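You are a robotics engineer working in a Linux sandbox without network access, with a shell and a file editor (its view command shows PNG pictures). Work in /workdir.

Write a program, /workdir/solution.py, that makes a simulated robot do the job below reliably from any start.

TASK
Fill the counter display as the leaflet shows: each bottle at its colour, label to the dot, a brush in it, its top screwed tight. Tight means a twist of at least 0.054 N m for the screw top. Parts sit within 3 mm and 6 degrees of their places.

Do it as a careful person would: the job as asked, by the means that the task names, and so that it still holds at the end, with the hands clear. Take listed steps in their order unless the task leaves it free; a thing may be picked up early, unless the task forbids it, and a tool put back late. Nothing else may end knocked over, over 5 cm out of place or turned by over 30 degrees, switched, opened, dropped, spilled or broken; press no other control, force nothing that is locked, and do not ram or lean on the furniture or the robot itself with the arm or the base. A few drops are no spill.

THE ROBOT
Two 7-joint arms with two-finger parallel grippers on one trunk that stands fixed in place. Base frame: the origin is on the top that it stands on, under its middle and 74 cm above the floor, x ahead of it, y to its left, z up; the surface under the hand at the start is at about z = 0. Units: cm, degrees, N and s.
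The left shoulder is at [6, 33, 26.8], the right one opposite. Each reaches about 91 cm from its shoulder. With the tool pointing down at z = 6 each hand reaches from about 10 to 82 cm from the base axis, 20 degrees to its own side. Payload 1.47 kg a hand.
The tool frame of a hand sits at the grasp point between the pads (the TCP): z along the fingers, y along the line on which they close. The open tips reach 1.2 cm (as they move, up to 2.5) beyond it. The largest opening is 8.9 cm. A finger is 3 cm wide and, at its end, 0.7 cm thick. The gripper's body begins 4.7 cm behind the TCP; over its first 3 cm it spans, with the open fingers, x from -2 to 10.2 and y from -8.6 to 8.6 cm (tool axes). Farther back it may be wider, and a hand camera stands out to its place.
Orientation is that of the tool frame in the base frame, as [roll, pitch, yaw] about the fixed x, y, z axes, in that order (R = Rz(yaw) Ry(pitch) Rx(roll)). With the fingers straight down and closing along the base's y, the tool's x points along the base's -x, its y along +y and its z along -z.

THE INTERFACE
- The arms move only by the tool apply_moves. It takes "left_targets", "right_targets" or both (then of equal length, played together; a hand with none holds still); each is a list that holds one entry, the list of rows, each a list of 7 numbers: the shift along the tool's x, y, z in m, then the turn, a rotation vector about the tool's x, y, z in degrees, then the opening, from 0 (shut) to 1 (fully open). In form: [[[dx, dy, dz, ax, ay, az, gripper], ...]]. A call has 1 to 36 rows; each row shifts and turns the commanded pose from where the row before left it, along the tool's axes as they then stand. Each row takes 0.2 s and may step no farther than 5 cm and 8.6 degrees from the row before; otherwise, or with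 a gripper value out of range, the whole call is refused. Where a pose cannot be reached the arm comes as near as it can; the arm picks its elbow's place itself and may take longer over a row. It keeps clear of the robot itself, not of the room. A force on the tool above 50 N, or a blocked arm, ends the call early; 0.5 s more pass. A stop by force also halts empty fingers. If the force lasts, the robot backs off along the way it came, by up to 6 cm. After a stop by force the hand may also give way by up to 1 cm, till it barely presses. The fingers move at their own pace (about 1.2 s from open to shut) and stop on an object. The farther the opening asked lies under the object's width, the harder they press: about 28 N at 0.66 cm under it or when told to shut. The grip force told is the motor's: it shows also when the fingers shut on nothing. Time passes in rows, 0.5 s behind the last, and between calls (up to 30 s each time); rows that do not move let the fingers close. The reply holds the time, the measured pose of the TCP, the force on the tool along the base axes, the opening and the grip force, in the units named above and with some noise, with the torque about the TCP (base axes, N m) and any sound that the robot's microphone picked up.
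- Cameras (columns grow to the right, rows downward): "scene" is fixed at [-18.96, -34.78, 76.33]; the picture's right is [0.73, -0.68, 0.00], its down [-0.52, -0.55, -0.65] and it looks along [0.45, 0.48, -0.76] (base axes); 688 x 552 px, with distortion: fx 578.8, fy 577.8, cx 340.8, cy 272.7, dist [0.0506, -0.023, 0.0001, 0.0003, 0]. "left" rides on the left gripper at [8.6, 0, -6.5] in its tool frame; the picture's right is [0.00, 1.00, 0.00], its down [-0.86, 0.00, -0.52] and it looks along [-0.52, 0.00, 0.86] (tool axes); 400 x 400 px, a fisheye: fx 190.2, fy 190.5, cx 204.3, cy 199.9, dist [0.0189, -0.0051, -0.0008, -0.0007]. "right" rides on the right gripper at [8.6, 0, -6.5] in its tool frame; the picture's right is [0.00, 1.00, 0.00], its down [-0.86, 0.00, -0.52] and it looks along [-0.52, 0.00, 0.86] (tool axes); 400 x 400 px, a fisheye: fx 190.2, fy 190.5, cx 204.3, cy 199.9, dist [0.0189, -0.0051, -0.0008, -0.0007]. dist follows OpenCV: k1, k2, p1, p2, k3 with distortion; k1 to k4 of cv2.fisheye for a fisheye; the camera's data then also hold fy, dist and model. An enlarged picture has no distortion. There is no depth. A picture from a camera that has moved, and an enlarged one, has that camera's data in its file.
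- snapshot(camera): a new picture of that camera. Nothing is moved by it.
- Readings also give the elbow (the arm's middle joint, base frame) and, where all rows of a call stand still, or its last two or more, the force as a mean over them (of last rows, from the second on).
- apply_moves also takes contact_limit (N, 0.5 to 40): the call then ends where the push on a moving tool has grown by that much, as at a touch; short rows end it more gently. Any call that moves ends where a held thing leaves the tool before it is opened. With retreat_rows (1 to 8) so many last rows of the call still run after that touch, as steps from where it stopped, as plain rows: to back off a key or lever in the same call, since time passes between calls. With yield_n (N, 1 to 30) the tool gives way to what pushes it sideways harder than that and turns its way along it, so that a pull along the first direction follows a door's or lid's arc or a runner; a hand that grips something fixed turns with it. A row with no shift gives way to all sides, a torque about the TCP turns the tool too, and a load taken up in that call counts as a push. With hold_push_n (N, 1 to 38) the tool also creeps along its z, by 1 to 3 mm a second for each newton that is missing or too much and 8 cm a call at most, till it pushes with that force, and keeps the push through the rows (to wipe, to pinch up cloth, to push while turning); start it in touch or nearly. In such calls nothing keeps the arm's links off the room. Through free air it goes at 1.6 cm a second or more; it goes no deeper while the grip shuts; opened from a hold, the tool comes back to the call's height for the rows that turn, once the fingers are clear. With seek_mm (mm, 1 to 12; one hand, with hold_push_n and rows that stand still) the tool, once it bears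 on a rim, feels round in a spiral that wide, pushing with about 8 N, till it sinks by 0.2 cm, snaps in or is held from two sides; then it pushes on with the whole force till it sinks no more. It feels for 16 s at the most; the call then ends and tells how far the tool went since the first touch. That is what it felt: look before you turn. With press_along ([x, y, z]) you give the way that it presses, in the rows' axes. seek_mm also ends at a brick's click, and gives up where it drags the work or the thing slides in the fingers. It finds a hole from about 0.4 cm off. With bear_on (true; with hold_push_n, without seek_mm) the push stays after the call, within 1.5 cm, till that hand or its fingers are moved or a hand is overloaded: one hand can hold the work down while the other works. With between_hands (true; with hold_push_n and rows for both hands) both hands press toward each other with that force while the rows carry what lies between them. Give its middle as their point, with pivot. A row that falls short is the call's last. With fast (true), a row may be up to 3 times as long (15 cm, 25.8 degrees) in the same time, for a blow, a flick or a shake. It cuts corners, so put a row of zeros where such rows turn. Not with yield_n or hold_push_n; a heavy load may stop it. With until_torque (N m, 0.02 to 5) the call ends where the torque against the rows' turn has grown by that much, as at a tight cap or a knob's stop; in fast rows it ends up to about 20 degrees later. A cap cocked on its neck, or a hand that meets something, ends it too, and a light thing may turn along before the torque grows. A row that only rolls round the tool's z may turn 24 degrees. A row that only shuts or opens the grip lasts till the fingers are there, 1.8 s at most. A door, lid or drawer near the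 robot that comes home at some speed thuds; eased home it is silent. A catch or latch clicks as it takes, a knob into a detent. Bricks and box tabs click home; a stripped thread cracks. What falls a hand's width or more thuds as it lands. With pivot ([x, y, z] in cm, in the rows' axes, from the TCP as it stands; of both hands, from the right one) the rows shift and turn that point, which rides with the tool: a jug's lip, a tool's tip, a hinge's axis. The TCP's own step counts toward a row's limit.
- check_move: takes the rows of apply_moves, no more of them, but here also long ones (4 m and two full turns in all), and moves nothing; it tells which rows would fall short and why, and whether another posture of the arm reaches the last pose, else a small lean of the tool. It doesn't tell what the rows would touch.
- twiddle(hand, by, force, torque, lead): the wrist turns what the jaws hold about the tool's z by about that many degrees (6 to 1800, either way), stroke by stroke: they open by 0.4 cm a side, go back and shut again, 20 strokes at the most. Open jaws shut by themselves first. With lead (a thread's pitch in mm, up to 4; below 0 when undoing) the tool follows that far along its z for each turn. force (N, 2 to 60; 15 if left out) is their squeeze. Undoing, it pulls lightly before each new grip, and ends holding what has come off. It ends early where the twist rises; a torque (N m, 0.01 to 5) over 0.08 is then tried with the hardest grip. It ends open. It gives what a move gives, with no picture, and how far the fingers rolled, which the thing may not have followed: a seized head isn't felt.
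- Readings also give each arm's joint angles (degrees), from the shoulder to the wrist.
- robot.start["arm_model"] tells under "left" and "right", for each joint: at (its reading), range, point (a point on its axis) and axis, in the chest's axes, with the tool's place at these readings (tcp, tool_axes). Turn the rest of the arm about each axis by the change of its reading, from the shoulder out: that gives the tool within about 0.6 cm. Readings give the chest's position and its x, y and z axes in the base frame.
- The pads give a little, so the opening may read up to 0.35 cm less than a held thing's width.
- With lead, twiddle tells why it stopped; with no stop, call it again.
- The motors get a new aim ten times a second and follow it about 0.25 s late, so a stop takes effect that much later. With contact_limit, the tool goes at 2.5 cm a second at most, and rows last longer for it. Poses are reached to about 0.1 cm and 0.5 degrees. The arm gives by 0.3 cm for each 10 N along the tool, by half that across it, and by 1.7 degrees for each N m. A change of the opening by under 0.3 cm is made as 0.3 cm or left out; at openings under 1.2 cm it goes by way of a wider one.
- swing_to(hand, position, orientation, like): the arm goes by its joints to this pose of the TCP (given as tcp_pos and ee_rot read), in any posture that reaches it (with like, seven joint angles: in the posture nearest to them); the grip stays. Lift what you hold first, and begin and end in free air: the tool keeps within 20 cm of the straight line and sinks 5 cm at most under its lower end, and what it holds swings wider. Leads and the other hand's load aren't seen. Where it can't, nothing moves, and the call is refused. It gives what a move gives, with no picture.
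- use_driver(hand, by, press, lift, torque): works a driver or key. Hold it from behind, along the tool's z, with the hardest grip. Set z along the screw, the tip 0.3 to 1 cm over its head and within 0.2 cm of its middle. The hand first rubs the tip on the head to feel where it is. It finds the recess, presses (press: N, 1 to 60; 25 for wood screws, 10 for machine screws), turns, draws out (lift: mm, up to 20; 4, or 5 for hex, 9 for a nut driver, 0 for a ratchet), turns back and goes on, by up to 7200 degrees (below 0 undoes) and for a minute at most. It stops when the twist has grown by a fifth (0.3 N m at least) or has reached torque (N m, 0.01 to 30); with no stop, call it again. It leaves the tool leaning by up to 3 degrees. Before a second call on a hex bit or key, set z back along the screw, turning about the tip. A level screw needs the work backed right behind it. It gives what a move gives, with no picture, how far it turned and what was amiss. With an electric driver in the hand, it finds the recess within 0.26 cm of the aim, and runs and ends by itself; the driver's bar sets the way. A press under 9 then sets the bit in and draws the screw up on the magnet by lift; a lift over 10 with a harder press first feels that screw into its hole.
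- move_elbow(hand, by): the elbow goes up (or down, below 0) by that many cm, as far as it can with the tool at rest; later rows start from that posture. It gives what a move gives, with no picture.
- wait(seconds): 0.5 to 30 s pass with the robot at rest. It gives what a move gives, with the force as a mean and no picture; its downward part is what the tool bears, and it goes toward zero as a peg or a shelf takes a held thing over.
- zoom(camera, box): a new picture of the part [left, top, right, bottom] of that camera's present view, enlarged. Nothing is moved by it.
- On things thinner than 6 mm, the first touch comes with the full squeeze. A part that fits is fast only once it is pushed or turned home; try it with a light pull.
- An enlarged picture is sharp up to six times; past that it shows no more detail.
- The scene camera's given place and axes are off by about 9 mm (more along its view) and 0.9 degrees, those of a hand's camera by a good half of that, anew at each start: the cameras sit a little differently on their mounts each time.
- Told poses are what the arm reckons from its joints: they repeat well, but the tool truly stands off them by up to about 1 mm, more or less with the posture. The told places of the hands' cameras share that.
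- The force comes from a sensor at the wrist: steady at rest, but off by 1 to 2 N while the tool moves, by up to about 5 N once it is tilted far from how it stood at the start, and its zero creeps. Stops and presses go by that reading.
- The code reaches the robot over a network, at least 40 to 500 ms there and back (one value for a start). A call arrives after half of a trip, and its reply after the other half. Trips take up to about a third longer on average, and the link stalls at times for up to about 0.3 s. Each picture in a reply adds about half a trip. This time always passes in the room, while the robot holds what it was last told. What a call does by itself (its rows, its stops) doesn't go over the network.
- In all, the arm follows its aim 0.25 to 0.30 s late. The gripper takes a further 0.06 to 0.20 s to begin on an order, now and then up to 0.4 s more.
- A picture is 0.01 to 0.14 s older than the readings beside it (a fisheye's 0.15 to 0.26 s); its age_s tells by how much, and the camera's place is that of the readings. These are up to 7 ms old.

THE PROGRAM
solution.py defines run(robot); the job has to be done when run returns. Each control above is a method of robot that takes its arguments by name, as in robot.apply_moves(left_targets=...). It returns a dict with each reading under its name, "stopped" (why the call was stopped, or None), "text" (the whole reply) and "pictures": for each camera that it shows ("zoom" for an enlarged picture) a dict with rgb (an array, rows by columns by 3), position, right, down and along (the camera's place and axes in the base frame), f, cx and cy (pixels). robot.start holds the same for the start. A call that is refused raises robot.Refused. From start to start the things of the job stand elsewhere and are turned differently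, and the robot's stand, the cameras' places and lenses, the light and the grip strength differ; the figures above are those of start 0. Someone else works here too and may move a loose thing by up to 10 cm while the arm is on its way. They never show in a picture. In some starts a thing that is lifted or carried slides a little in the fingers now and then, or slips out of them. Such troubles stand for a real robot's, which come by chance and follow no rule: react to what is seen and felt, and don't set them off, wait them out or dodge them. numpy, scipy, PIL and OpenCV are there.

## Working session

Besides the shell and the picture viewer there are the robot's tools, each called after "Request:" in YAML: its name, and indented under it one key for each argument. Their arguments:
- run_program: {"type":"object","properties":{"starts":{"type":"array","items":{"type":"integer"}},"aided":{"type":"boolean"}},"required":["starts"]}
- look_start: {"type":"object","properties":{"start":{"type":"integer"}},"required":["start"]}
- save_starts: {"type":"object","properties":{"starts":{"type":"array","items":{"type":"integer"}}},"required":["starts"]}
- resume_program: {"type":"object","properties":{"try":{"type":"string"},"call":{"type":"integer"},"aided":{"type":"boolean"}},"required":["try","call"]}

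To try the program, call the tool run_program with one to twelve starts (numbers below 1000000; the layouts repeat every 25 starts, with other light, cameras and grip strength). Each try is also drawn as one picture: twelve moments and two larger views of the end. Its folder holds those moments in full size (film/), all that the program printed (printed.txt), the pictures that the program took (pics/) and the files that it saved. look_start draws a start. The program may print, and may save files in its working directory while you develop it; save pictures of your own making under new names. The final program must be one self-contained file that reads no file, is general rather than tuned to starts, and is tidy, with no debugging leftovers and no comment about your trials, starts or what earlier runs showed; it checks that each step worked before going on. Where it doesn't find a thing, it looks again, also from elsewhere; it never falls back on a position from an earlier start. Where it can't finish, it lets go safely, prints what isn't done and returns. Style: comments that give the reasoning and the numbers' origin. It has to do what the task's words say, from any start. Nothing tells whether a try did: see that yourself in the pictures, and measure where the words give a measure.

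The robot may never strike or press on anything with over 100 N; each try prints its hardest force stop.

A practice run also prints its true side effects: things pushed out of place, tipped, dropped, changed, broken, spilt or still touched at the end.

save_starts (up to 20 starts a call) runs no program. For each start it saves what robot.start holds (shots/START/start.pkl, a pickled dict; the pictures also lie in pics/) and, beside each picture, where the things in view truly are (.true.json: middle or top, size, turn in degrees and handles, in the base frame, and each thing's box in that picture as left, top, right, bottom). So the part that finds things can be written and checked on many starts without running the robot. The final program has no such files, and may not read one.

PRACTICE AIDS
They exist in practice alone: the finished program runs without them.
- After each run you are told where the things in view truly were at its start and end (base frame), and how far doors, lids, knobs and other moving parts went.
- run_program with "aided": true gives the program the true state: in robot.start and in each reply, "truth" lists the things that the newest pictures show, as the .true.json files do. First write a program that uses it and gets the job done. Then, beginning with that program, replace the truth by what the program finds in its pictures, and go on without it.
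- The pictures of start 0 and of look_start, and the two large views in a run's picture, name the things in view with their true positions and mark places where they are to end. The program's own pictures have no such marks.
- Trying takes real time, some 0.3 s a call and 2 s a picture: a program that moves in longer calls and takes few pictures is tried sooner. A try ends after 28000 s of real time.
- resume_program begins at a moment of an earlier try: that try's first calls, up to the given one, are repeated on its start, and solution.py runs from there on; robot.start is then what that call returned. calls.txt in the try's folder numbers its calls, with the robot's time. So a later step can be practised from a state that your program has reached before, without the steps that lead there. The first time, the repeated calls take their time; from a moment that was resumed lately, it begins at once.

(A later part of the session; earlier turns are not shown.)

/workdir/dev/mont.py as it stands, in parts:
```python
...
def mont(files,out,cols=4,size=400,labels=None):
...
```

Request:
run_program:
  starts: [516,517,518,519,520,521,522,523,524,537,538,539]

```text
start 516: the program ran to its end; ended at 2098 s after 1225 calls; force stops 0; side effects: none; picture: runs/073_start516/film.png
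truly, at the start (base frame, cm): counter display middle [17.3, -18.7, 1.1], turned 7.0 degrees; square bottle middle [17.1, 29.4, 2.5], turned 2.0 degrees; bottle brush insert middle [20.4, -37.6, 3.4], turned -78.0 degrees; square bottle middle [26.9, -55.0, 2.5], turned -89.0 degrees; bottle brush insert middle [21.2, -41.0, 3.4], turned -78.0 degrees; square bottle middle [30.9, 11.2, 2.5], turned 35.0 degrees; bottle brush insert middle [21.9, -44.4, 3.4], turned -78.0 degrees; square bottle middle [17.8, 17.8, 2.5], turned 104.0 degrees; bottle brush insert middle [24.4, -36.7, 3.4], turned -78.0 degrees; square bottle middle [28.8, 26.0, 2.5], turned -124.0 degrees; bottle brush insert middle [25.1, -40.2, 3.4], turned -78.0 degrees; square bottle middle [20.1, -58.2, 2.5], turned -123.0 degrees; bottle brush insert middle [25.8, -43.6, 3.4], turned -78.0 degrees; header card middle [36.5, -38.5, 6.1], turned -58.0 degrees; screw top middle [17.0, -0.8, 1.0], turned 16.0 degrees; screw top middle [9.1, 1.5, 1.0], turned -179.0 degrees
truly, at the end (base frame, cm): counter display middle [17.4, -18.7, 1.1], turned 7.0 degrees; square bottle middle [5.0, -20.3, 3.7], turned 8.0 degrees; bottle brush insert middle [5.0, -20.2, 4.5], turned 37.0 degrees; square bottle middle [9.9, -19.6, 3.7], turned 8.0 degrees; bottle brush insert middle [14.9, -19.0, 4.5], turned 10.0 degrees; square bottle middle [14.9, -19.0, 3.7], turned 8.0 degrees; bottle brush insert middle [29.7, -17.1, 4.5], turned -21.0 degrees; square bottle middle [19.8, -18.3, 3.7], turned 8.0 degrees; bottle brush insert middle [9.9, -19.6, 4.5], turned -25.0 degrees; square bottle middle [24.8, -17.7, 3.7], turned 8.0 degrees; bottle brush insert middle [19.8, -18.3, 4.5], turned -19.0 degrees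; square bottle middle [29.7, -17.1, 3.7], turned 8.0 degrees; bottle brush insert middle [24.8, -17.7, 4.5], turned 9.0 degrees; header card middle [16.9, -14.4, 6.3], turned 7.0 degrees; screw top middle [9.9, -19.6, 6.7], turned 147.0 degrees; screw top middle [14.9, -19.0, 6.7], turned -17.0 degrees
The display is filled.

start 517: the program ran to its end; ended at 1882 s after 1170 calls; force stops 0; side effects: none; picture: runs/073_start517/film.png
truly, at the start (base frame, cm): counter display middle [25.8, 10.9, 1.1], turned -1.0 degrees; square bottle middle [25.1, 42.1, 2.5], turned 56.0 degrees; bottle brush insert middle [16.3, -15.1, 3.4], turned -70.0 degrees; square bottle middle [4.7, -18.5, 2.5], turned -2.0 degrees; bottle brush insert middle [17.5, -18.4, 3.4], turned -70.0 degrees; square bottle middle [31.3, 28.0, 2.5], turned -105.0 degrees; bottle brush insert middle [18.7, -21.6, 3.4], turned -70.0 degrees; square bottle middle [18.6, 36.1, 2.5], turned -21.0 degrees; bottle brush insert middle [20.0, -13.7, 3.4], turned -70.0 degrees; square bottle middle [45.4, 37.9, 2.5], turned 16.0 degrees; bottle brush insert middle [21.2, -17.0, 3.4], turned -70.0 degrees; square bottle middle [42.3, -26.9, 2.5], turned 19.0 degrees; bottle brush insert middle [22.4, -20.3, 3.4], turned -70.0 degrees; header card middle [37.5, -11.1, 6.1], turned -101.0 degrees; screw top middle [4.9, 21.5, 1.0], turned 95.0 degrees; screw top middle [15.7, 20.5, 1.0], turned 77.0 degrees
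truly, at the end (base frame, cm): counter display middle [25.9, 10.9, 1.1], turned -1.0 degrees; square bottle middle [13.3, 11.1, 3.7], turned 0.0 degrees; bottle brush insert middle [18.3, 11.0, 4.5], turned -33.0 degrees; square bottle middle [18.4, 11.0, 3.7], turned 0.0 degrees; bottle brush insert middle [28.4, 10.9, 4.5], turned -58.0 degrees; square bottle middle [23.3, 10.9, 3.7], turned 0.0 degrees; square bottle middle [28.3, 10.9, 3.7], turned 0.0 degrees; bottle brush insert middle [13.4, 11.0, 4.5], turned 2.0 degrees; square bottle middle [33.4, 10.8, 3.7], turned 0.0 degrees; bottle brush insert middle [23.4, 11.0, 4.5], turned -28.0 degrees; square bottle middle [38.4, 10.8, 3.7], turned 0.0 degrees; header card middle [26.0, 15.1, 6.3], turned -1.0 degrees; screw top middle [38.4, 10.8, 6.7], turned 79.0 degrees; screw top middle [18.4, 11.0, 6.7], turned -36.0 degrees; screw top middle [23.3, 10.9, 6.7], turned -73.0 degrees; screw top middle [33.4, 10.8, 6.7], turned 176.0 degrees
The display is filled.

start 518: the program ran to its end; ended at 1731 s after 1014 calls; force stops 0; side effects: none; picture: runs/073_start518/film.png
truly, at the start (base frame, cm): counter display middle [21.3, -1.6, 1.1], turned -89.0 degrees; square bottle middle [9.4, 23.9, 2.5], turned -108.0 degrees; bottle brush insert middle [16.0, -25.7, 3.4], turned -74.0 degrees; square bottle middle [22.2, -41.2, 2.5], turned 70.0 degrees; bottle brush insert middle [17.0, -29.1, 3.4], turned -74.0 degrees; square bottle middle [27.3, 35.4, 2.5], turned 111.0 degrees; bottle brush insert middle [17.9, -32.4, 3.4], turned -74.0 degrees; square bottle middle [6.1, 16.9, 2.5], turned 146.0 degrees; bottle brush insert middle [19.9, -24.6, 3.4], turned -74.0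 degrees; square bottle middle [40.8, 21.3, 2.5], turned -41.0 degrees; bottle brush insert middle [20.8, -28.0, 3.4], turned -74.0 degrees; square bottle middle [42.2, -31.8, 2.5], turned -167.0 degrees; bottle brush insert middle [21.8, -31.4, 3.4], turned -74.0 degrees; header card middle [33.2, -25.2, 6.1], turned -95.0 degrees; screw top middle [5.1, 10.7, 1.0], turned -173.0 degrees; screw top middle [13.8, 27.3, 1.7], turned -88.0 degrees
truly, at the end (base frame, cm): counter display middle [21.3, -1.6, 1.1], turned -89.0 degrees; square bottle middle [21.0, 10.9, 3.7], turned -88.0 degrees; bottle brush insert middle [21.1, 5.9, 4.5], turned -29.0 degrees; square bottle middle [21.1, 5.9, 3.7], turned -88.0 degrees; bottle brush insert middle [21.3, -4.1, 4.5], turned 34.0 degrees; square bottle middle [21.2, 0.9, 3.7], turned -88.0 degrees; bottle brush insert middle [21.6, -14.1, 4.5], turned 34.0 degrees; square bottle middle [21.3, -4.1, 3.7], turned -88.0 degrees; bottle brush insert middle [20.9, 10.9, 4.5], turned 10.0 degrees; square bottle middle [21.4, -9.1, 3.7], turned -88.0 degrees; bottle brush insert middle [21.2, 1.0, 4.5], turned 34.0 degrees; square bottle middle [21.6, -14.1, 3.7], turned -88.0 degrees; bottle brush insert middle [21.4, -9.1, 4.5], turned 4.0 degrees; header card middle [25.5, -1.4, 6.3], turned -89.0 degrees; screw top middle [21.3, -4.1, 6.7], turned -98.0 degrees; screw top middle [21.4, -9.1, 6.7], turned 157.0 degrees
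The display is filled.

start 519: the program ran to its end; ended at 1796 s after 1042 calls; force stops 0; side effects: none; picture: runs/073_start519/film.png
truly, at the start (base frame, cm): counter display middle [26.3, 4.5, 1.1], turned 34.0 degrees; square bottle middle [27.6, 39.0, 2.5], turned -103.0 degrees; bottle brush insert middle [13.7, -15.3, 3.4], turned -66.0 degrees; square bottle middle [2.3, -23.8, 2.5], turned 177.0 degrees; bottle brush insert middle [15.1, -18.5, 3.4], turned -66.0 degrees; square bottle middle [42.3, 29.4, 2.5], turned 46.0 degrees; bottle brush insert middle [16.6, -21.7, 3.4], turned -66.0 degrees; square bottle middle [20.8, 31.0, 2.5], turned 128.0 degrees; bottle brush insert middle [17.3, -13.7, 3.4], turned -66.0 degrees; square bottle middle [22.2, 48.0, 2.5], turned 167.0 degrees; bottle brush insert middle [18.8, -16.9, 3.4], turned -66.0 degrees; square bottle middle [21.3, -32.1, 2.5], turned 73.0 degrees; bottle brush insert middle [20.2, -20.1, 3.4], turned -66.0 degrees; header card middle [33.4, -21.6, 6.1], turned -63.0 degrees; screw top middle [14.6, 21.3, 1.0], turned 77.0 degrees; screw top middle [3.5, 15.6, 1.0], turned 33.0 degrees
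truly, at the end (base frame, cm): counter display middle [26.3, 4.5, 1.1], turned 34.0 degrees; square bottle middle [15.9, -2.5, 3.7], turned 35.0 degrees; bottle brush insert middle [20.1, 0.2, 4.5], turned -24.0 degrees; square bottle middle [20.1, 0.3, 3.7], turned 35.0 degrees; square bottle middle [24.3, 3.1, 3.7], turned 35.0 degrees; square bottle middle [28.4, 5.9, 3.7], turned 35.0 degrees; bottle brush insert middle [15.9, -2.5, 4.5], turned -23.0 degrees; square bottle middle [32.5, 8.7, 3.7], turned 35.0 degrees; bottle brush insert middle [24.3, 3.0, 4.5], turned -25.0 degrees; square bottle middle [36.6, 11.5, 3.7], turned 35.0 degrees; bottle brush insert middle [32.5, 8.7, 4.5], turned -55.0 degrees; header card middle [24.0, 8.0, 6.3], turned 34.0 degrees; screw top middle [28.4, 5.9, 6.7], turned -50.0 degrees; screw top middle [20.1, 0.3, 6.7], turned -141.0 degrees; screw top middle [15.9, -2.5, 6.7], turned -117.0 degrees; screw top middle [32.5, 8.7, 6.7], turned 111.0 degrees
The display is filled.

start 520: the program ran to its end; ended at 1843 s after 1117 calls; force stops 0; side effects: none; picture: runs/073_start520/film.png
truly, at the start (base frame, cm): counter display middle [26.4, 4.0, 1.1], turned -179.0 degrees; square bottle middle [12.7, 49.6, 2.5], turned -68.0 degrees; bottle brush insert middle [18.9, -6.0, 3.4], turned -85.0 degrees; square bottle middle [0.5, -19.1, 2.5], turned -59.0 degrees; bottle brush insert middle [19.2, -9.5, 3.4], turned -85.0 degrees; square bottle middle [16.9, 32.3, 2.5], turned -97.0 degrees; bottle brush insert middle [19.5, -13.0, 3.4], turned -85.0 degrees; square bottle middle [12.3, 41.7, 2.5], turned -100.0 degrees; bottle brush insert middle [22.9, -5.7, 3.4], turned -85.0 degrees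; square bottle middle [28.2, 49.0, 2.5], turned 95.0 degrees; bottle brush insert middle [23.2, -9.1, 3.4], turned -85.0 degrees; square bottle middle [10.6, -24.9, 2.5], turned -103.0 degrees; bottle brush insert middle [23.5, -12.6, 3.4], turned -85.0 degrees; header card middle [39.0, -12.2, 6.1], turned -85.0 degrees; screw top middle [8.9, 15.0, 1.0], turned -37.0 degrees; screw top middle [-0.4, 24.6, 1.0], turned 89.0 degrees
truly, at the end (base frame, cm): counter display middle [26.4, 4.0, 1.1], turned -179.0 degrees; square bottle middle [38.9, 4.2, 3.7], turned -178.0 degrees; bottle brush insert middle [38.9, 4.2, 4.5], turned 4.0 degrees; square bottle middle [34.0, 4.1, 3.7], turned -178.0 degrees; square bottle middle [28.9, 4.0, 3.7], turned -178.0 degrees; square bottle middle [23.9, 3.9, 3.7], turned -178.0 degrees; square bottle middle [18.9, 3.8, 3.7], turned -178.0 degrees; square bottle middle [13.9, 3.7, 3.7], turned -178.0 degrees; header card middle [26.6, -0.2, 6.3], turned -179.0 degrees; screw top middle [38.9, 4.2, 6.7], turned -134.0 degrees; screw top middle [23.9, 3.9, 6.7], turned -83.0 degrees; screw top middle [28.9, 4.0, 6.7], turned -86.0 degrees; screw top middle [18.9, 3.8, 6.7], turned -86.0 degrees; screw top middle [34.0, 4.1, 6.7], turned -110.0 degrees; screw top middle [13.9, 3.7, 6.7], turned 34.0 degrees
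The display is filled.

start 521: the program ran to its end; ended at 1919 s after 1158 calls; force stops 0; side effects: none; picture: runs/073_start521/film.png
truly, at the start (base frame, cm): counter display middle [23.5, 20.0, 1.1], turned -90.0 degrees; square bottle middle [13.8, 57.0, 2.5], turned -101.0 degrees; bottle brush insert middle [10.0, 0.8, 3.4], turned -99.0 degrees; square bottle middle [17.5, -16.8, 2.5], turned -148.0 degrees; bottle brush insert middle [9.4, -2.7, 3.4], turned -99.0 degrees; square bottle middle [19.1, 56.3, 2.5], turned -82.0 degrees; bottle brush insert middle [8.9, -6.2, 3.4], turned -99.0 degrees; square bottle middle [17.9, 50.1, 2.5], turned 24.0 degrees; bottle brush insert middle [13.9, 0.2, 3.4], turned -99.0 degrees; square bottle middle [33.9, 61.6, 2.5], turned -10.0 degrees; bottle brush insert middle [13.4, -3.3, 3.4], turned -99.0 degrees; square bottle middle [32.2, -13.0, 2.5], turned -68.0 degrees; bottle brush insert middle [12.9, -6.8, 3.4], turned -99.0 degrees; header card middle [41.4, 4.6, 6.1], turned -105.0 degrees; screw top middle [8.0, 23.3, 1.0], turned -79.0 degrees; screw top middle [3.3, 41.2, 1.0], turned -87.0 degrees
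truly, at the end (base frame, cm): counter display middle [23.5, 20.0, 1.1], turned -90.0 degrees; square bottle middle [23.5, 32.5, 3.7], turned -89.0 degrees; bottle brush insert middle [23.5, 27.5, 4.5], turned 4.0 degrees; square bottle middle [23.5, 27.5, 3.7], turned -89.0 degrees; bottle brush insert middle [23.5, 17.5, 4.5], turned 4.0 degrees; square bottle middle [23.5, 22.5, 3.7], turned -89.0 degrees; bottle brush insert middle [23.5, 7.5, 4.5], turned -59.0 degrees; square bottle middle [23.5, 17.5, 3.7], turned -89.0 degrees; bottle brush insert middle [23.5, 32.5, 4.5], turned 94.0 degrees; square bottle middle [23.5, 12.5, 3.7], turned -89.0 degrees; bottle brush insert middle [23.5, 22.5, 4.5], turned -50.0 degrees; square bottle middle [23.5, 7.5, 3.7], turned -89.0 degrees; bottle brush insert middle [23.5, 12.5, 4.5], turned -52.0 degrees; header card middle [27.5, 20.0, 6.3], turned -90.0 degrees; screw top middle [23.5, 32.5, 6.7], turned 105.0 degrees; screw top middle [23.5, 12.5, 6.7], turned -99.0 degrees
The display is filled.

start 522: the program ran to its end; ended at 2023 s after 1181 calls; force stops 0; side effects: none; picture: runs/073_start522/film.png
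truly, at the start (base frame, cm): counter display middle [20.7, 15.8, 1.1], turned 167.0 degrees; bottle brush insert middle [20.6, 2.7, 3.4], turned -104.0 degrees; square bottle middle [13.2, -14.6, 2.5], turned -100.0 degrees; bottle brush insert middle [19.8, -0.7, 3.4], turned -104.0 degrees; square bottle middle [35.9, 49.5, 2.5], turned -141.0 degrees; bottle brush insert middle [18.9, -4.1, 3.4], turned -104.0 degrees; square bottle middle [21.3, 57.8, 2.5], turned -115.0 degrees; bottle brush insert middle [24.5, 1.7, 3.4], turned -104.0 degrees; square bottle middle [46.5, 54.8, 2.5], turned 102.0 degrees; bottle brush insert middle [23.7, -1.7, 3.4], turned -104.0 degrees; square bottle middle [20.7, -23.7, 2.5], turned 171.0 degrees; bottle brush insert middle [22.8, -5.1, 3.4], turned -104.0 degrees; header card middle [37.2, -5.0, 6.1], turned -100.0 degrees; screw top middle [16.9, 40.4, 1.0], turned 99.0 degrees; screw top middle [29.4, 28.3, 1.0], turned -92.0 degrees; screw top middle [33.5, 34.1, 1.7], turned -96.0 degrees
truly, at the end (base frame, cm): counter display middle [20.7, 15.8, 1.1], turned 167.0 degrees; square bottle middle [32.8, 13.0, 3.7], turned 168.0 degrees; square bottle middle [28.0, 14.1, 3.7], turned 168.0 degrees; bottle brush insert middle [18.2, 16.4, 4.5], turned -102.0 degrees; square bottle middle [23.2, 15.3, 3.7], turned 168.0 degrees; bottle brush insert middle [13.4, 17.6, 4.5], turned -103.0 degrees; square bottle middle [18.2, 16.4, 3.7], turned 167.0 degrees; square bottle middle [13.4, 17.5, 3.7], turned 168.0 degrees; square bottle middle [8.5, 18.7, 3.7], turned 168.0 degrees; header card middle [19.8, 11.7, 6.3], turned 167.0 degrees; screw top middle [18.2, 16.4, 6.7], turned -91.0 degrees; screw top middle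 [8.5, 18.7, 6.7], turned -155.0 degrees; screw top middle [32.8, 13.0, 6.7], turned -100.0 degrees; screw top middle [28.0, 14.1, 6.7], turned -103.0 degrees; screw top middle [13.4, 17.5, 6.7], turned -159.0 degrees; screw top middle [23.2, 15.3, 6.7], turned -116.0 degrees
The display is filled.

start 523: the program ran to its end; ended at 1622 s after 1027 calls; force stops 0; side effects: none; picture: runs/073_start523/film.png
truly, at the start (base frame, cm): counter display middle [23.1, -0.6, 1.1], turned 172.0 degrees; square bottle middle [18.4, 38.7, 2.5], turned 152.0 degrees; bottle brush insert middle [20.0, -19.2, 3.4], turned -119.0 degrees; square bottle middle [30.1, -37.7, 2.5], turned -170.0 degrees; bottle brush insert middle [18.2, -22.2, 3.4], turned -119.0 degrees; square bottle middle [33.8, 20.5, 2.5], turned -21.0 degrees; bottle brush insert middle [16.5, -25.3, 3.4], turned -119.0 degrees; square bottle middle [9.1, 19.9, 2.5], turned -71.0 degrees; bottle brush insert middle [23.4, -21.1, 3.4], turned -119.0 degrees; square bottle middle [35.1, 36.0, 2.5], turned -84.0 degrees; bottle brush insert middle [21.7, -24.2, 3.4], turned -119.0 degrees; square bottle middle [42.0, -37.8, 2.5], turned 132.0 degrees; bottle brush insert middle [20.0, -27.2, 3.4], turned -119.0 degrees; header card middle [37.7, -19.0, 6.1], turned -68.0 degrees; screw top middle [16.5, 11.7, 1.0], turned -175.0 degrees; screw top middle [25.0, 30.4, 1.7], turned -86.0 degrees
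truly, at the end (base frame, cm): counter display middle [23.1, -0.6, 1.1], turned 172.0 degrees; square bottle middle [35.5, -2.3, 3.7], turned 173.0 degrees; bottle brush insert middle [35.4, -2.3, 4.5], turned 24.0 degrees; square bottle middle [30.5, -1.6, 3.7], turned 173.0 degrees; bottle brush insert middle [25.6, -0.8, 4.5], turned -41.0 degrees; square bottle middle [25.6, -0.9, 3.7], turned 173.0 degrees; bottle brush insert middle [15.6, 0.4, 4.5], turned -69.0 degrees; square bottle middle [20.6, -0.2, 3.7], turned 173.0 degrees; bottle brush insert middle [30.5, -1.6, 4.5], turned -97.0 degrees; square bottle middle [15.6, 0.5, 3.7], turned 173.0 degrees; bottle brush insert middle [20.6, -0.2, 4.5], turned -96.0 degrees; square bottle middle [10.7, 1.1, 3.7], turned 173.0 degrees; bottle brush insert middle [10.7, 1.1, 4.5], turned -126.0 degrees; header card middle [22.4, -4.7, 6.3], turned 172.0 degrees; screw top middle [35.5, -2.3, 6.7], turned 92.0 degrees; screw top middle [10.7, 1.1, 6.7], turned -148.0 degrees
The display is filled.

start 524: the program ran to its end; ended at 1709 s after 1024 calls; force stops 0; side effects: none; picture: runs/073_start524/film.png
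truly, at the start (base frame, cm): counter display middle [22.7, -20.7, 1.1], turned -85.0 degrees; square bottle middle [12.8, 20.7, 2.5], turned 151.0 degrees; bottle brush insert middle [22.8, -44.8, 3.4], turned -105.0 degrees; square bottle middle [21.8, -62.1, 2.5], turned -115.0 degrees; bottle brush insert middle [21.9, -48.2, 3.4], turned -105.0 degrees; square bottle middle [41.2, 6.5, 2.5], turned 156.0 degrees; bottle brush insert middle [20.9, -51.6, 3.4], turned -105.0 degrees; square bottle middle [2.7, 9.9, 2.5], turned -109.0 degrees; bottle brush insert middle [26.6, -45.9, 3.4], turned -105.0 degrees; square bottle middle [31.8, 23.8, 2.5], turned 96.0 degrees; bottle brush insert middle [25.7, -49.3, 3.4], turned -105.0 degrees; square bottle middle [28.4, -63.8, 2.5], turned -4.0 degrees; bottle brush insert middle [24.8, -52.6, 3.4], turned -105.0 degrees; header card middle [38.4, -42.0, 6.1], turned -90.0 degrees; screw top middle [3.9, -8.2, 1.0], turned -37.0 degrees; screw top middle [8.8, -0.9, 1.7], turned -70.0 degrees
truly, at the end (base frame, cm): counter display middle [22.7, -20.7, 1.1], turned -85.0 degrees; square bottle middle [21.7, -8.2, 3.7], turned -85.0 degrees; square bottle middle [22.1, -13.2, 3.7], turned -85.0 degrees; square bottle middle [22.5, -18.2, 3.7], turned -85.0 degrees; square bottle middle [22.9, -23.2, 3.7], turned -85.0 degrees; square bottle middle [23.3, -28.2, 3.7], turned -85.0 degrees; square bottle middle [23.7, -33.2, 3.7], turned -86.0 degrees; header card middle [26.7, -20.4, 6.3], turned -85.0 degrees; screw top middle [22.9, -23.2, 6.7], turned -74.0 degrees; screw top middle [23.3, -28.2, 6.7], turned -123.0 degrees; screw top middle [21.7, -8.2, 6.7], turned 85.0 degrees; screw top middle [23.7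, -33.2, 6.7], turned -84.0 degrees; screw top middle [22.5, -18.2, 6.7], turned 162.0 degrees; screw top middle [22.1, -13.2, 6.7], turned 99.0 degrees
The display is filled.

start 537: the program ran to its end; ended at 1767 s after 974 calls; force stops 0; side effects: none; picture: runs/073_start537/film.png
truly, at the start (base frame, cm): counter display middle [23.5, -20.0, 1.1], turned -90.0 degrees; square bottle middle [7.1, 17.1, 2.5], turned -156.0 degrees; bottle brush insert middle [21.2, -41.9, 3.4], turned -97.0 degrees; square bottle middle [24.9, -59.2, 2.5], turned 70.0 degrees; bottle brush insert middle [20.7, -45.4, 3.4], turned -97.0 degrees; square bottle middle [26.8, 12.1, 2.5], turned 7.0 degrees; bottle brush insert middle [20.3, -48.9, 3.4], turned -97.0 degrees; square bottle middle [10.4, 2.6, 2.5], turned 124.0 degrees; bottle brush insert middle [25.1, -42.4, 3.4], turned -97.0 degrees; square bottle middle [28.6, 19.6, 2.5], turned 153.0 degrees; bottle brush insert middle [24.7, -45.9, 3.4], turned -97.0 degrees; square bottle middle [17.2, -57.9, 2.5], turned -37.0 degrees; bottle brush insert middle [24.3, -49.4, 3.4], turned -97.0 degrees; header card middle [31.9, -47.7, 6.1], turned -91.0 degrees; screw top middle [11.5, -9.1, 1.0], turned 104.0 degrees; screw top middle [18.1, 0.5, 1.0], turned 141.0 degrees
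truly, at the end (base frame, cm): counter display middle [23.5, -20.0, 1.1], turned -90.0 degrees; square bottle middle [23.5, -7.5, 3.7], turned -89.0 degrees; bottle brush insert middle [23.5, -7.5, 4.5], turned 0.0 degrees; square bottle middle [23.5, -12.5, 3.7], turned -89.0 degrees; bottle brush insert middle [23.5, -17.4, 4.5], turned -27.0 degrees; square bottle middle [23.5, -17.5, 3.7], turned -89.0 degrees; bottle brush insert middle [23.5, -27.5, 4.5], turned -31.0 degrees; square bottle middle [23.5, -22.5, 3.7], turned -89.0 degrees; bottle brush insert middle [23.5, -12.5, 4.5], turned -87.0 degrees; square bottle middle [23.5, -27.5, 3.7], turned -89.0 degrees; bottle brush insert middle [23.5, -22.5, 4.5], turned -29.0 degrees; square bottle middle [23.5, -32.5, 3.7], turned -89.0 degrees; bottle brush insert middle [23.5, -32.5, 4.5], turned -60.0 degrees; header card middle [27.6, -20.0, 6.3], turned -90.0 degrees; screw top middle [23.5, -22.5, 6.7], turned 142.0 degrees; screw top middle [23.5, -12.5, 6.7], turned -162.0 degrees
The display is filled.

start 538: the program ran to its end; ended at 2531 s after 1297 calls; force stops 0; side effects: none; picture: runs/073_start538/film.png
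truly, at the start (base frame, cm): counter display middle [23.2, -0.6, 1.1], turned -85.0 degrees; bottle brush insert middle [22.5, -21.0, 3.4], turned -99.0 degrees; square bottle middle [9.7, -12.7, 2.5], turned 169.0 degrees; bottle brush insert middle [22.0, -24.5, 3.4], turned -99.0 degrees; square bottle middle [14.5, 27.6, 2.5], turned -159.0 degrees; bottle brush insert middle [21.4, -27.9, 3.4], turned -99.0 degrees; square bottle middle [21.1, 33.4, 2.5], turned -99.0 degrees; bottle brush insert middle [26.5, -21.6, 3.4], turned -99.0 degrees; square bottle middle [15.7, 34.8, 2.5], turned 4.0 degrees; bottle brush insert middle [25.9, -25.1, 3.4], turned -99.0 degrees; square bottle middle [25.1, -36.4, 2.5], turned -23.0 degrees; bottle brush insert middle [25.4, -28.6, 3.4], turned -99.0 degrees; header card middle [35.6, -29.7, 6.1], turned -88.0 degrees; screw top middle [12.5, 10.0, 1.0], turned 140.0 degrees; screw top middle [12.5, 21.7, 1.7], turned -62.0 degrees; screw top middle [19.3, 21.4, 1.7], turned -123.0 degrees
truly, at the end (base frame, cm): counter display middle [23.2, -0.6, 1.1], turned -85.0 degrees; square bottle middle [22.1, 11.8, 3.7], turned -84.0 degrees; square bottle middle [22.5, 6.8, 3.7], turned -85.0 degrees; square bottle middle [23.0, 1.8, 3.7], turned -84.0 degrees; square bottle middle [23.4, -3.2, 3.7], turned -84.0 degrees; square bottle middle [23.8, -8.1, 3.7], turned -84.0 degrees; square bottle middle [24.3, -13.1, 3.7], turned -84.0 degrees; header card middle [27.4, -0.2, 6.3], turned -85.0 degrees; screw top middle [22.1, 11.8, 6.7], turned -171.0 degrees; screw top middle [23.8, -8.1, 6.7], turned -142.0 degrees; screw top middle [22.5, 6.8, 6.7], turned -88.0 degrees; screw top middle [23.0, 1.8, 6.7],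 turned -141.0 degrees; screw top middle [23.4, -3.2, 6.7], turned -98.0 degrees; screw top middle [24.3, -13.1, 6.7], turned 92.0 degrees
The display is filled.

start 539: the program ran to its end; ended at 2151 s after 1092 calls; force stops 0; side effects: none; picture: runs/073_start539/film.png
truly, at the start (base frame, cm): counter display middle [22.1, 13.4, 1.1], turned 9.0 degrees; square bottle middle [5.6, 62.4, 2.5], turned 84.0 degrees; bottle brush insert middle [22.6, 1.3, 3.4], turned -98.0 degrees; square bottle middle [12.3, -8.2, 2.5], turned -147.0 degrees; bottle brush insert middle [22.1, -2.1, 3.4], turned -98.0 degrees; square bottle middle [25.3, 55.0, 2.5], turned -147.0 degrees; bottle brush insert middle [21.6, -5.6, 3.4], turned -98.0 degrees; bottle brush insert middle [26.5, 0.8, 3.4], turned -98.0 degrees; square bottle middle [33.6, 60.5, 2.5], turned 178.0 degrees; bottle brush insert middle [26.0, -2.7, 3.4], turned -98.0 degrees; square bottle middle [25.1, -15.5, 2.5], turned -5.0 degrees; bottle brush insert middle [25.5, -6.2, 3.4], turned -98.0 degrees; header card middle [34.9, -9.4, 6.1], turned -104.0 degrees; screw top middle [31.9, 28.6, 1.0], turned 99.0 degrees; screw top middle [21.3, 41.3, 1.0], turned 96.0 degrees; screw top middle [25.6, 32.4, 1.0], turned -173.0 degrees
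truly, at the end (base frame, cm): counter display middle [22.1, 13.4, 1.1], turned 9.0 degrees; square bottle middle [9.7, 11.4, 3.7], turned 10.0 degrees; square bottle middle [14.7, 12.2, 3.7], turned 10.0 degrees; square bottle middle [19.6, 13.0, 3.7], turned 10.0 degrees; square bottle middle [24.5, 13.8, 3.7], turned 10.0 degrees; square bottle middle [29.5, 14.6, 3.7], turned 10.0 degrees; square bottle middle [34.4, 15.4, 3.7], turned 10.0 degrees; header card middle [21.4, 17.5, 6.3], turned 9.0 degrees; screw top middle [9.7, 11.4, 6.7], turned 154.0 degrees; screw top middle [19.6, 13.0, 6.7], turned 0.0 degrees; screw top middle [14.7, 12.2, 6.7], turned -63.0 degrees; screw top middle [29.5, 14.6, 6.7], turned -75.0 degrees; screw top middle [24.5, 13.8, 6.7], turned -90.0 degrees; screw top middle [34.4, 15.4, 6.7], turned 115.0 degrees
The display is filled.
```

```bash
cd /workdir; cmp solution.py dev/final_073.py && echo "solution.py is the tested build"; ls runs | tail -14; ls runs/073_start537 runs/073_start537/film; cat dev/mont.py; grep -c "DBG\|dbg(\|_S\[" solution.py
```

```text
solution.py is the tested build
072_start514
072_start515
073_start516
073_start517
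073_start518
073_start519
073_start520
073_start521
073_start522
073_start523
073_start524
073_start537
073_start538
073_start539
runs/073_start537:
calls.txt
film
film.png
pics
printed.txt
solution.py

runs/073_start537/film:
00_0s.png
01_48s.png
02_93s.png
03_147s.png
04_233s.png
05_367s.png
06_614s.png
07_771s.png
08_962s.png
09_1190s.png
10_1471s.png
11_1767s.png
import sys,glob,cv2,numpy as np
def mont(files,out,cols=4,size=400,labels=None):
    ims=[]
    for i,f in enumerate(files):
        im=cv2.imread(f) if isinstance(f,str) else f
        k=size/max(im.shape[:2]); im=cv2.resize(im,None,fx=k,fy=k,interpolation=cv2.INTER_CUBIC if k>1 else cv2.INTER_AREA)
        c=np.zeros((size,size,3),np.uint8); c[:im.shape[0],:im.shape[1]]=im[:size,:size]
        t=labels[i] if labels else (f.split('/')[-1][:-4] if isinstance(f,str) else str(i))
        cv2.putText(c,t,(4,16),0,.5,(0,255,255),1); ims.append(c)
    while len(ims)%cols: ims.append(np.zeros_like(ims[0]))
    cv2.imwrite(out,np.vstack([np.hstack(ims[i:i+cols]) for i in range(0,len(ims),cols)]))
if __name__=='__main__':
    d=sorted(glob.glob(f'/workdir/runs/{int(sys.argv[1]):03d}_*'))[0]
    fs=sorted(glob.glob(d+'/pics/*.png'),key=lambda f:int(f.split('/')[-1].split('_')[0])); fs=[f for f in fs if '/000_' not in f]
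    a,b=(int(sys.argv[2]),int(sys.argv[3])) if len(sys.argv)>3 else (0,9999)
    fs=[f for f in fs if a<=int(f.split('/')[-1].split('_')[0])<=b]
    mont(fs,'/workdir/view/a.png',int(sys.argv[4]) if len(sys.argv)>4 else 4,int(sys.argv[5]) if len(sys.argv)>5 else 400)
0
```

View /workdir/runs/073_start537/film.png

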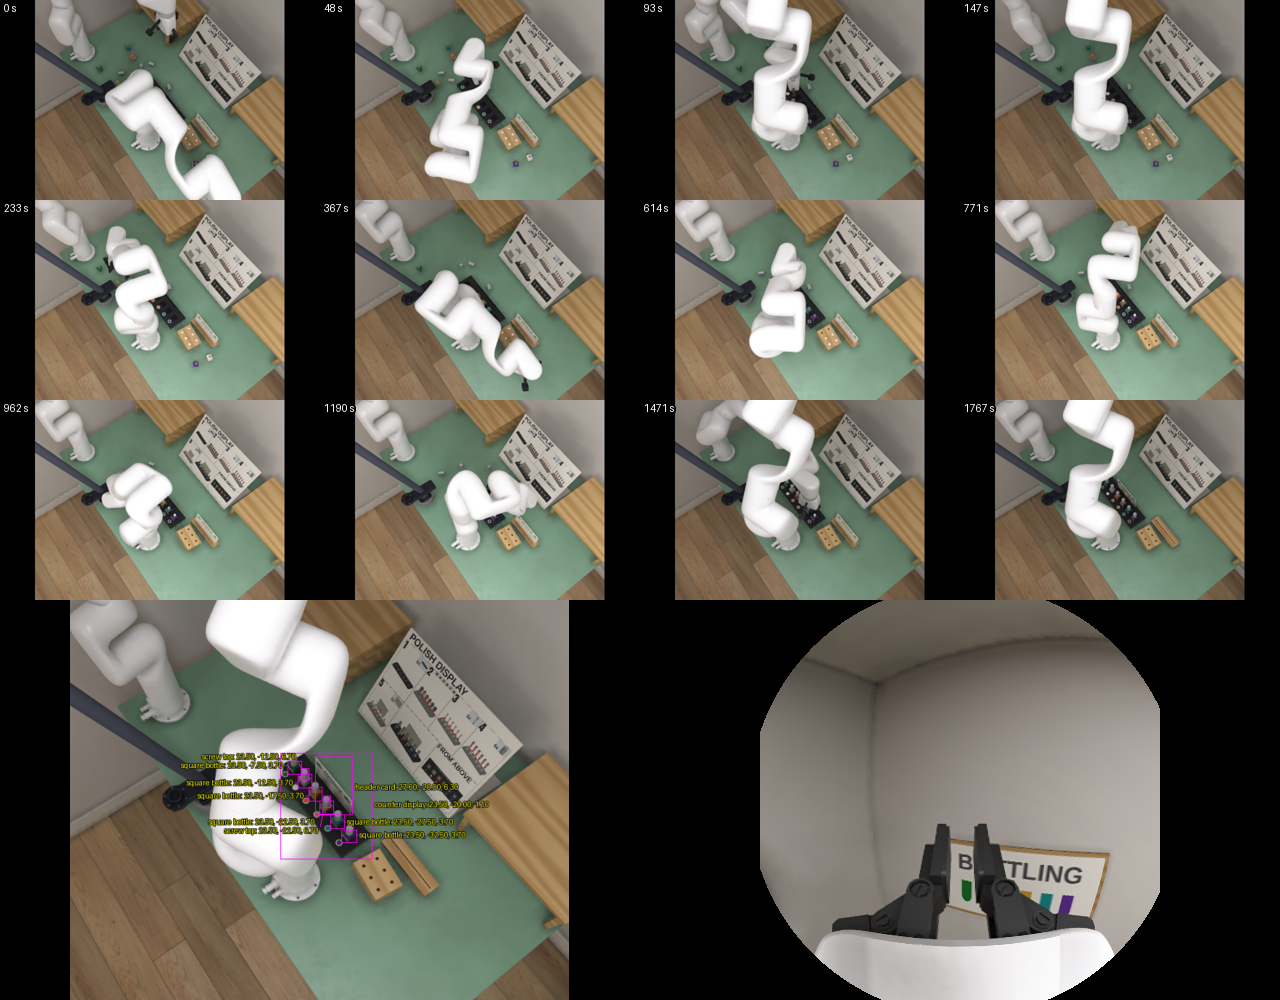

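```bash
cd /workdir; head -5 runs/073_start538/calls.txt | cut -c1-250; for d in runs/073_*; do echo "$d: left-tool $(grep -c -i 'left the tool' $d/calls.txt) thud $(grep -c -i 'thud' $d/calls.txt) | $(cat $d/printed.txt)"; done; cut -d' ' -f3- runs/073_start538/calls.txt | sed 's/[0-9.]\+//g' | cut -c1-110 | sort | uniq -c | sort -rn | head -14
cd dev; cat > ends.py <<'EOF'
import sys,glob,cv2,json,numpy as np
from mont import mont
ims,names=[],[]
for d in sorted(glob.glob(f'/workdir/runs/{int(sys.argv[1]):03d}_*')):
    im=cv2.imread(sorted(glob.glob(d+'/film/*.png'))[-1]); h,w=im.shape[:2]
    ims.append(im[int(.03*h):int(.83*h),int(.12*w):int(.76*w)]); names.append(d.split('start')[-1])
mont(ims,'/workdir/view/a.png',4,440,names)
EOF
python3 ends.py 73
```

```text
1 1.3 s apply_moves
2 1.6 s snapshot
3 3.1 s apply_moves
4 3.5 s snapshot
5 6.5 s swing_to
runs/073_start516: left-tool 0 thud 0 | The display is filled.
runs/073_start517: left-tool 0 thud 0 | The display is filled.
runs/073_start518: left-tool 0 thud 0 | The display is filled.
runs/073_start519: left-tool 0 thud 0 | The display is filled.
runs/073_start520: left-tool 0 thud 0 | The display is filled.
runs/073_start521: left-tool 0 thud 0 | The display is filled.
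runs/073_start522: left-tool 0 thud 0 | The display is filled.
runs/073_start523: left-tool 0 thud 0 | The display is filled.
runs/073_start524: left-tool 0 thud 0 | The display is filled.
runs/073_start537: left-tool 0 thud 0 | The display is filled.
runs/073_start538: left-tool 0 thud 0 | The display is filled.
runs/073_start539: left-tool 0 thud 0 | The display is filled.
    737 s apply_moves
    316 s swing_to
    128 s zoom
     77 s check_move
     37 s snapshot
```

View /workdir/view/a.png

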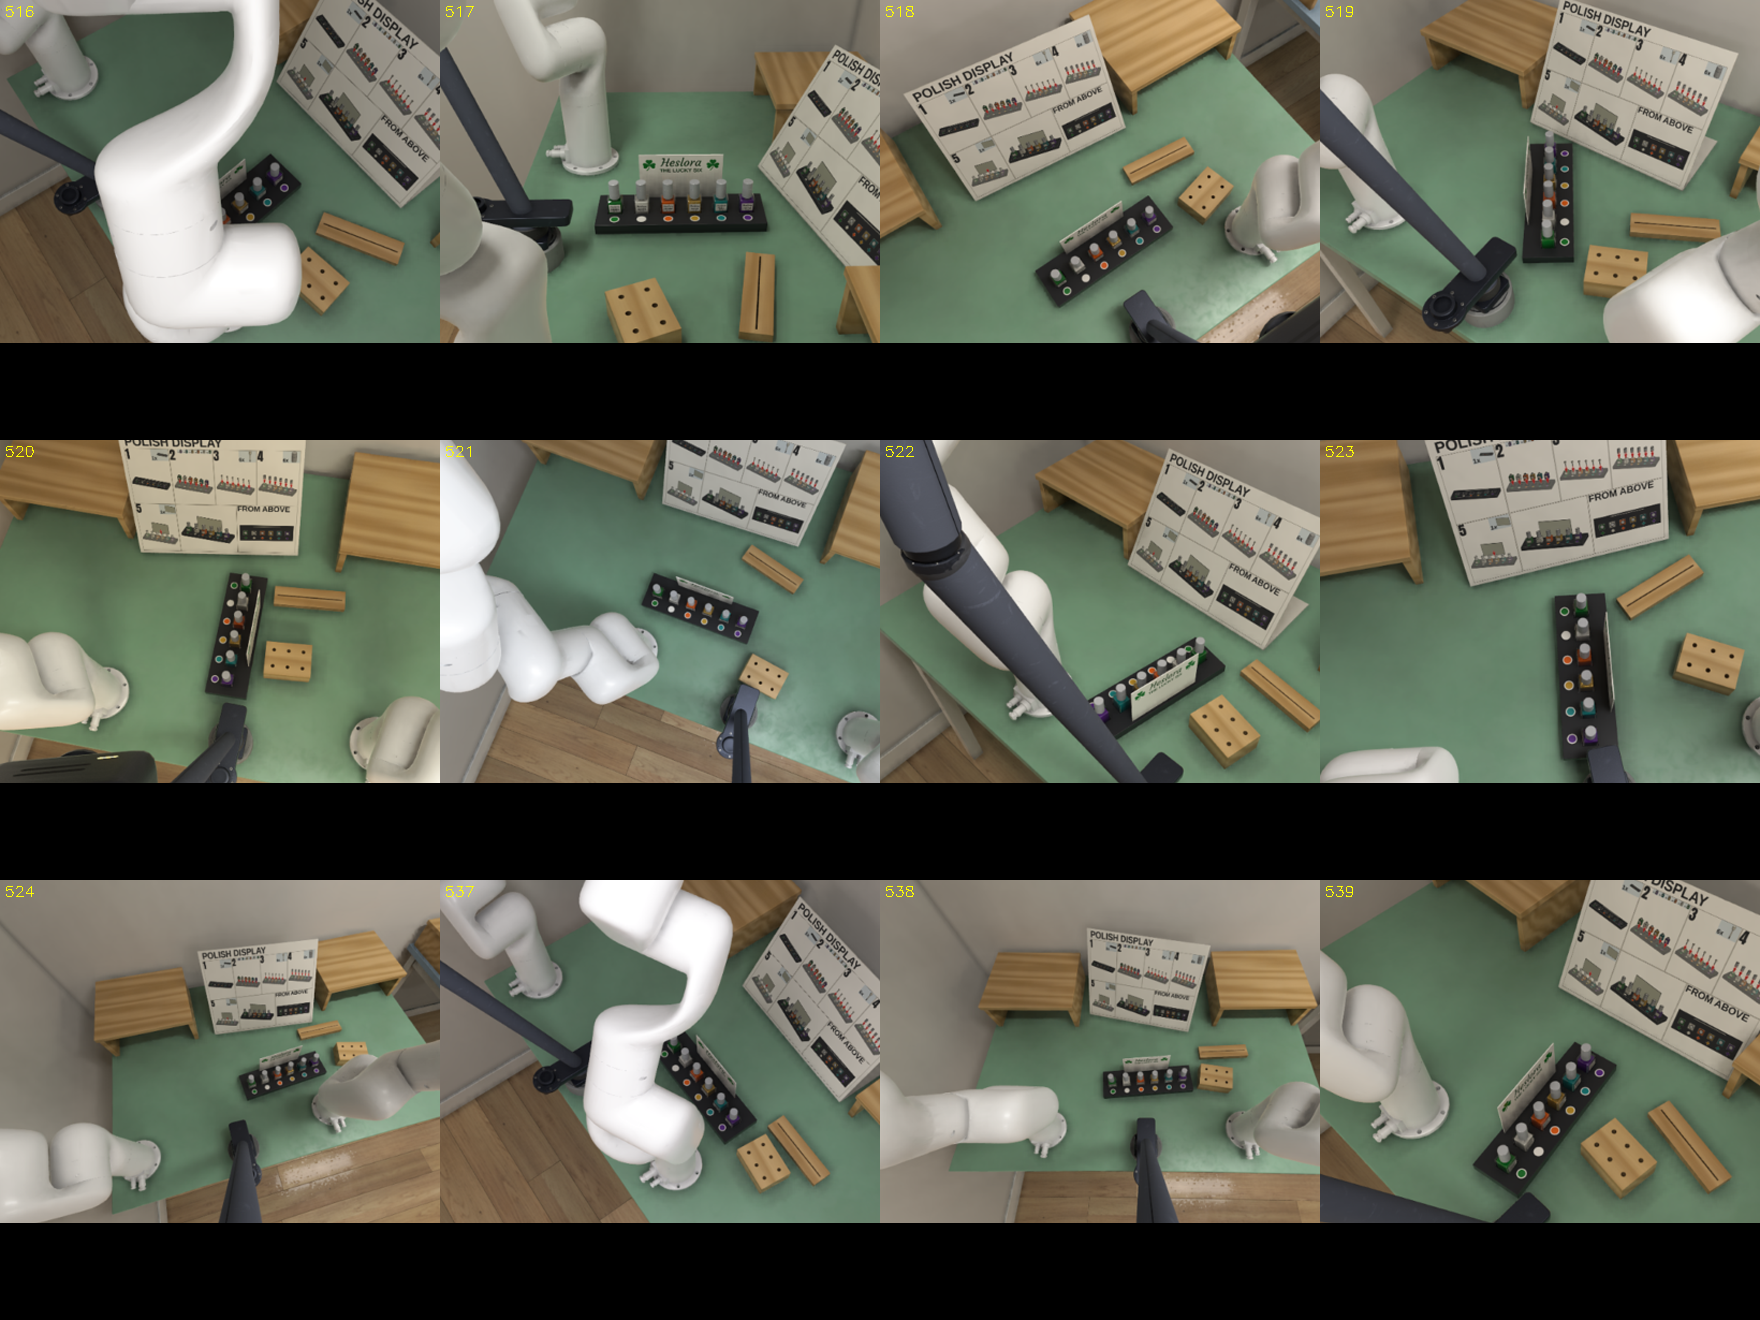

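```bash
cd /workdir; cat src/00_head.py; sed -n 1,130p src/40_hand.py; grep -n -A12 "^class Trouble\|^class Missing" src/*.py | cut -d- -f3- | head -40; echo ---; grep -n -i "trial\|\bstart [0-9]\|earlier run\|debug\|todo\|practice\|truth" solution.py
```

```text
"""Fill the counter display: six bottles, their brushes, their tops, then the header card.

Units are cm, degrees, N and N m, in the base frame unless a name says otherwise.
"""

import contextlib
import copy
import heapq
import itertools
import warnings
from functools import cached_property

import cv2
import numpy as np
from scipy import ndimage
from scipy.optimize import least_squares, linear_sum_assignment
from scipy.spatial.transform import Rotation

# With the fingers level, roll and yaw aren't unique; any pair that is given will do.
warnings.filterwarnings("ignore", "Gimbal lock")


class Trouble(Exception):
    """A step didn't go as planned; the job looks again and makes a new plan."""


class Refusal(Trouble):
    """The robot won't move as it is asked to; nothing has been touched."""


class Missing(Trouble):
    """A thing isn't where it was; it is likely to be near a place."""

    def __init__(self, thing, near):
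        super().__init__(f"a {thing.kind} isn't where it was")
        self.thing, self.near = thing, near


# A fit may break down on a picture that doesn't show what it should; that is a trouble too.
SETBACKS = (Trouble, ValueError, IndexError, cv2.error)


# ======================================================================================
# Moving a hand and looking with it
# ======================================================================================

class Link:
    """The robot's controls, with its newest readings."""

    def __init__(self, robot):
        self.robot, self.readings = robot, robot.start

    def call(self, control, **arguments):
        try:
            reply = getattr(self.robot, control)(**arguments)
        except self.robot.Refused as refusal:
            raise Refusal(str(refusal)) from refusal
        if "left_tcp_pos" in reply:
            self.readings = reply
        return reply


class Hand:
    def __init__(self, link, side):
        self.link, self.side = link, side
        self.arm = Kinematics(link.readings, side)
        self.mount = Mount()
        self.lens = link.readings["pictures"][side]
        self.aim = self.pose    # the commanded pose, from which rows count
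        self.asked = min(self.opening, FULL_OPENING)
        self.load = None        # the thing that it holds
        self.hold = None        # that thing's pose in the tool frame
        self.width = 0.0        # its width between the pads
        # Plans go by the grasp as it was meant. The real one is off by up to 0.15 cm, which
        # is more than the fingertips have to spare over the table; a touch makes up for that.
        self.grasp = None
        self.has_missed = False     # the load didn't go in with this hold
        self.failed_postures = []

    def reading(self, name):
        return np.array(self.link.readings[f"{self.side}_{name}"], float)

    @property
    def pose(self):
        turned = Rotation.from_euler("xyz", self.reading("ee_rot"), degrees=True)
        return Pose(self.reading("tcp_pos"), turned.as_matrix())

    @property
    def posture(self):
        return self.reading("joint angles")

    @property
    def opening(self):
        return float(self.reading("gripper_width"))

    @property
    def is_empty(self):
        """The fingers are told to shut 0.8 cm under the width; the pads give by half that."""
        return self.opening < self.asked + min(0.35, 0.4 * self.width)

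    def check_load(self):
        if self.load is not None and self.is_empty:
            thing, self.load = self.load, None
            raise Missing(thing, self.pose.p)

    def rows(self, path):
        return [[*(a.local(b.p) / 100).tolist(), *rotvec(a.R.T @ b.R).tolist(),
                 self.asked / FULL_OPENING] for a, b in zip(path, path[1:])]

    def move(self, *poses, step=4.0, angle=8.0, rest=1, **limits):
        """Go straight through the poses and rest some rows. Tells if a limit stopped it."""
        path = along_path([self.aim, *poses], step, angle) + [poses[-1]] * rest
        for first in range(0, len(path) - 1, 36):
            part = path[first:first + 37]
            targets = {f"{self.side}_targets": [self.rows(part)]}
            stopped = self.link.call("apply_moves", **targets, **limits)["stopped"]
            self.aim = part[-1]
            if stopped:
                # After a stop the commanded pose lies on the path, as far as the tool got.
                here = self.pose
                self.aim = min(along_path(part, 0.02, 0.25),
                               key=lambda p: norm(vec(*p.gap(here)) * (1, 0.1)))
            distance, turned = self.aim.gap(self.pose)
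            # The commanded pose isn't told and drifts from the sum of the rows, while the
            # measured one sticks some 0.03 cm off it: halfway between them is the best guess.
            astray = distance > 0.6 or turned > 3.0
            self.aim = self.aim.toward(self.pose, 1.0 if astray else 0.5)
            self.check_load()
            if stopped:
                return stopped
            if astray:
                self.failed_postures.append(self.posture)
                raise Trouble(f"the {self.side} hand fell short by {distance:.1f} cm")
        return None

    def reaches(self, *poses):
        """Ask the robot whether it would get through these poses: it keeps clear of itself."""
        rows = self.rows(along_path([self.aim, *poses], 2.0, 20.0))
        reply = self.link.call("check_move", **{f"{self.side}_targets": [rows]})
        return "fall short" not in reply["text"]

    def check_reach(self, *poses):
        if not self.reaches(*poses):
            self.failed_postures.append(self.posture)
            raise Refusal(f"the {self.side} arm would fall short from this posture")

    def press(self, force, along=(0, 0, 0), **seek):
        """Push straight down, on the spot or along a way; with seek_mm, feel round for a hole."""
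        shifts = np.linspace((0, 0, 0), along, 9 + int(4 * norm(vec(*along))))
        targets = {f"{self.side}_targets": [self.rows([self.aim.shifted(s) for s in shifts])]}
        self.link.call("apply_moves", **targets, hold_push_n=force, **seek,
                       press_along=(-UP @ self.aim.R).tolist())
        self.aim = self.pose

    def grip(self, opening):
        self.asked = float(np.clip(opening, 0.0, FULL_OPENING))
        targets = {f"{self.side}_targets": [self.rows([self.aim, self.aim])]}
        self.link.call("apply_moves", **targets)

    def swing(self, posture, pose=None):
        """Go by the joints to a posture; its pose may be given more exactly."""
        pose = pose or self.arm.pose(posture)
        angles = Rotation.from_matrix(pose.R).as_euler("xyz", degrees=True)
        reply = self.link.call("swing_to", hand=self.side, position=pose.p.tolist(),
                               orientation=angles.tolist(), like=posture.tolist())
        distance, turned = pose.gap(self.pose)
        astray = reply["stopped"] or distance > 1.0 or turned > 4.0
        self.aim = self.pose if astray else pose
        self.check_load()
        if astray:
            raise Trouble(f"the {self.side} arm's swing ended early: {reply['stopped']}")

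src/00_head.py:23:class Trouble(Exception):
    """A step didn't go as planned; the job looks again and makes a new plan."""


class Refusal(Trouble):
    """The robot won't move as it is asked to; nothing has been touched."""


src/00_head.py:31:class Missing(Trouble):
    """A thing isn't where it was; it is likely to be near a place."""

    def __init__(self, thing, near):
        super().__init__(f"a {thing.kind} isn't where it was")
        self.thing, self.near = thing, near


# A fit may break down on a picture that doesn't show what it should; that is a trouble too.
SETBACKS = (Trouble, ValueError, IndexError, cv2.error)


---
```

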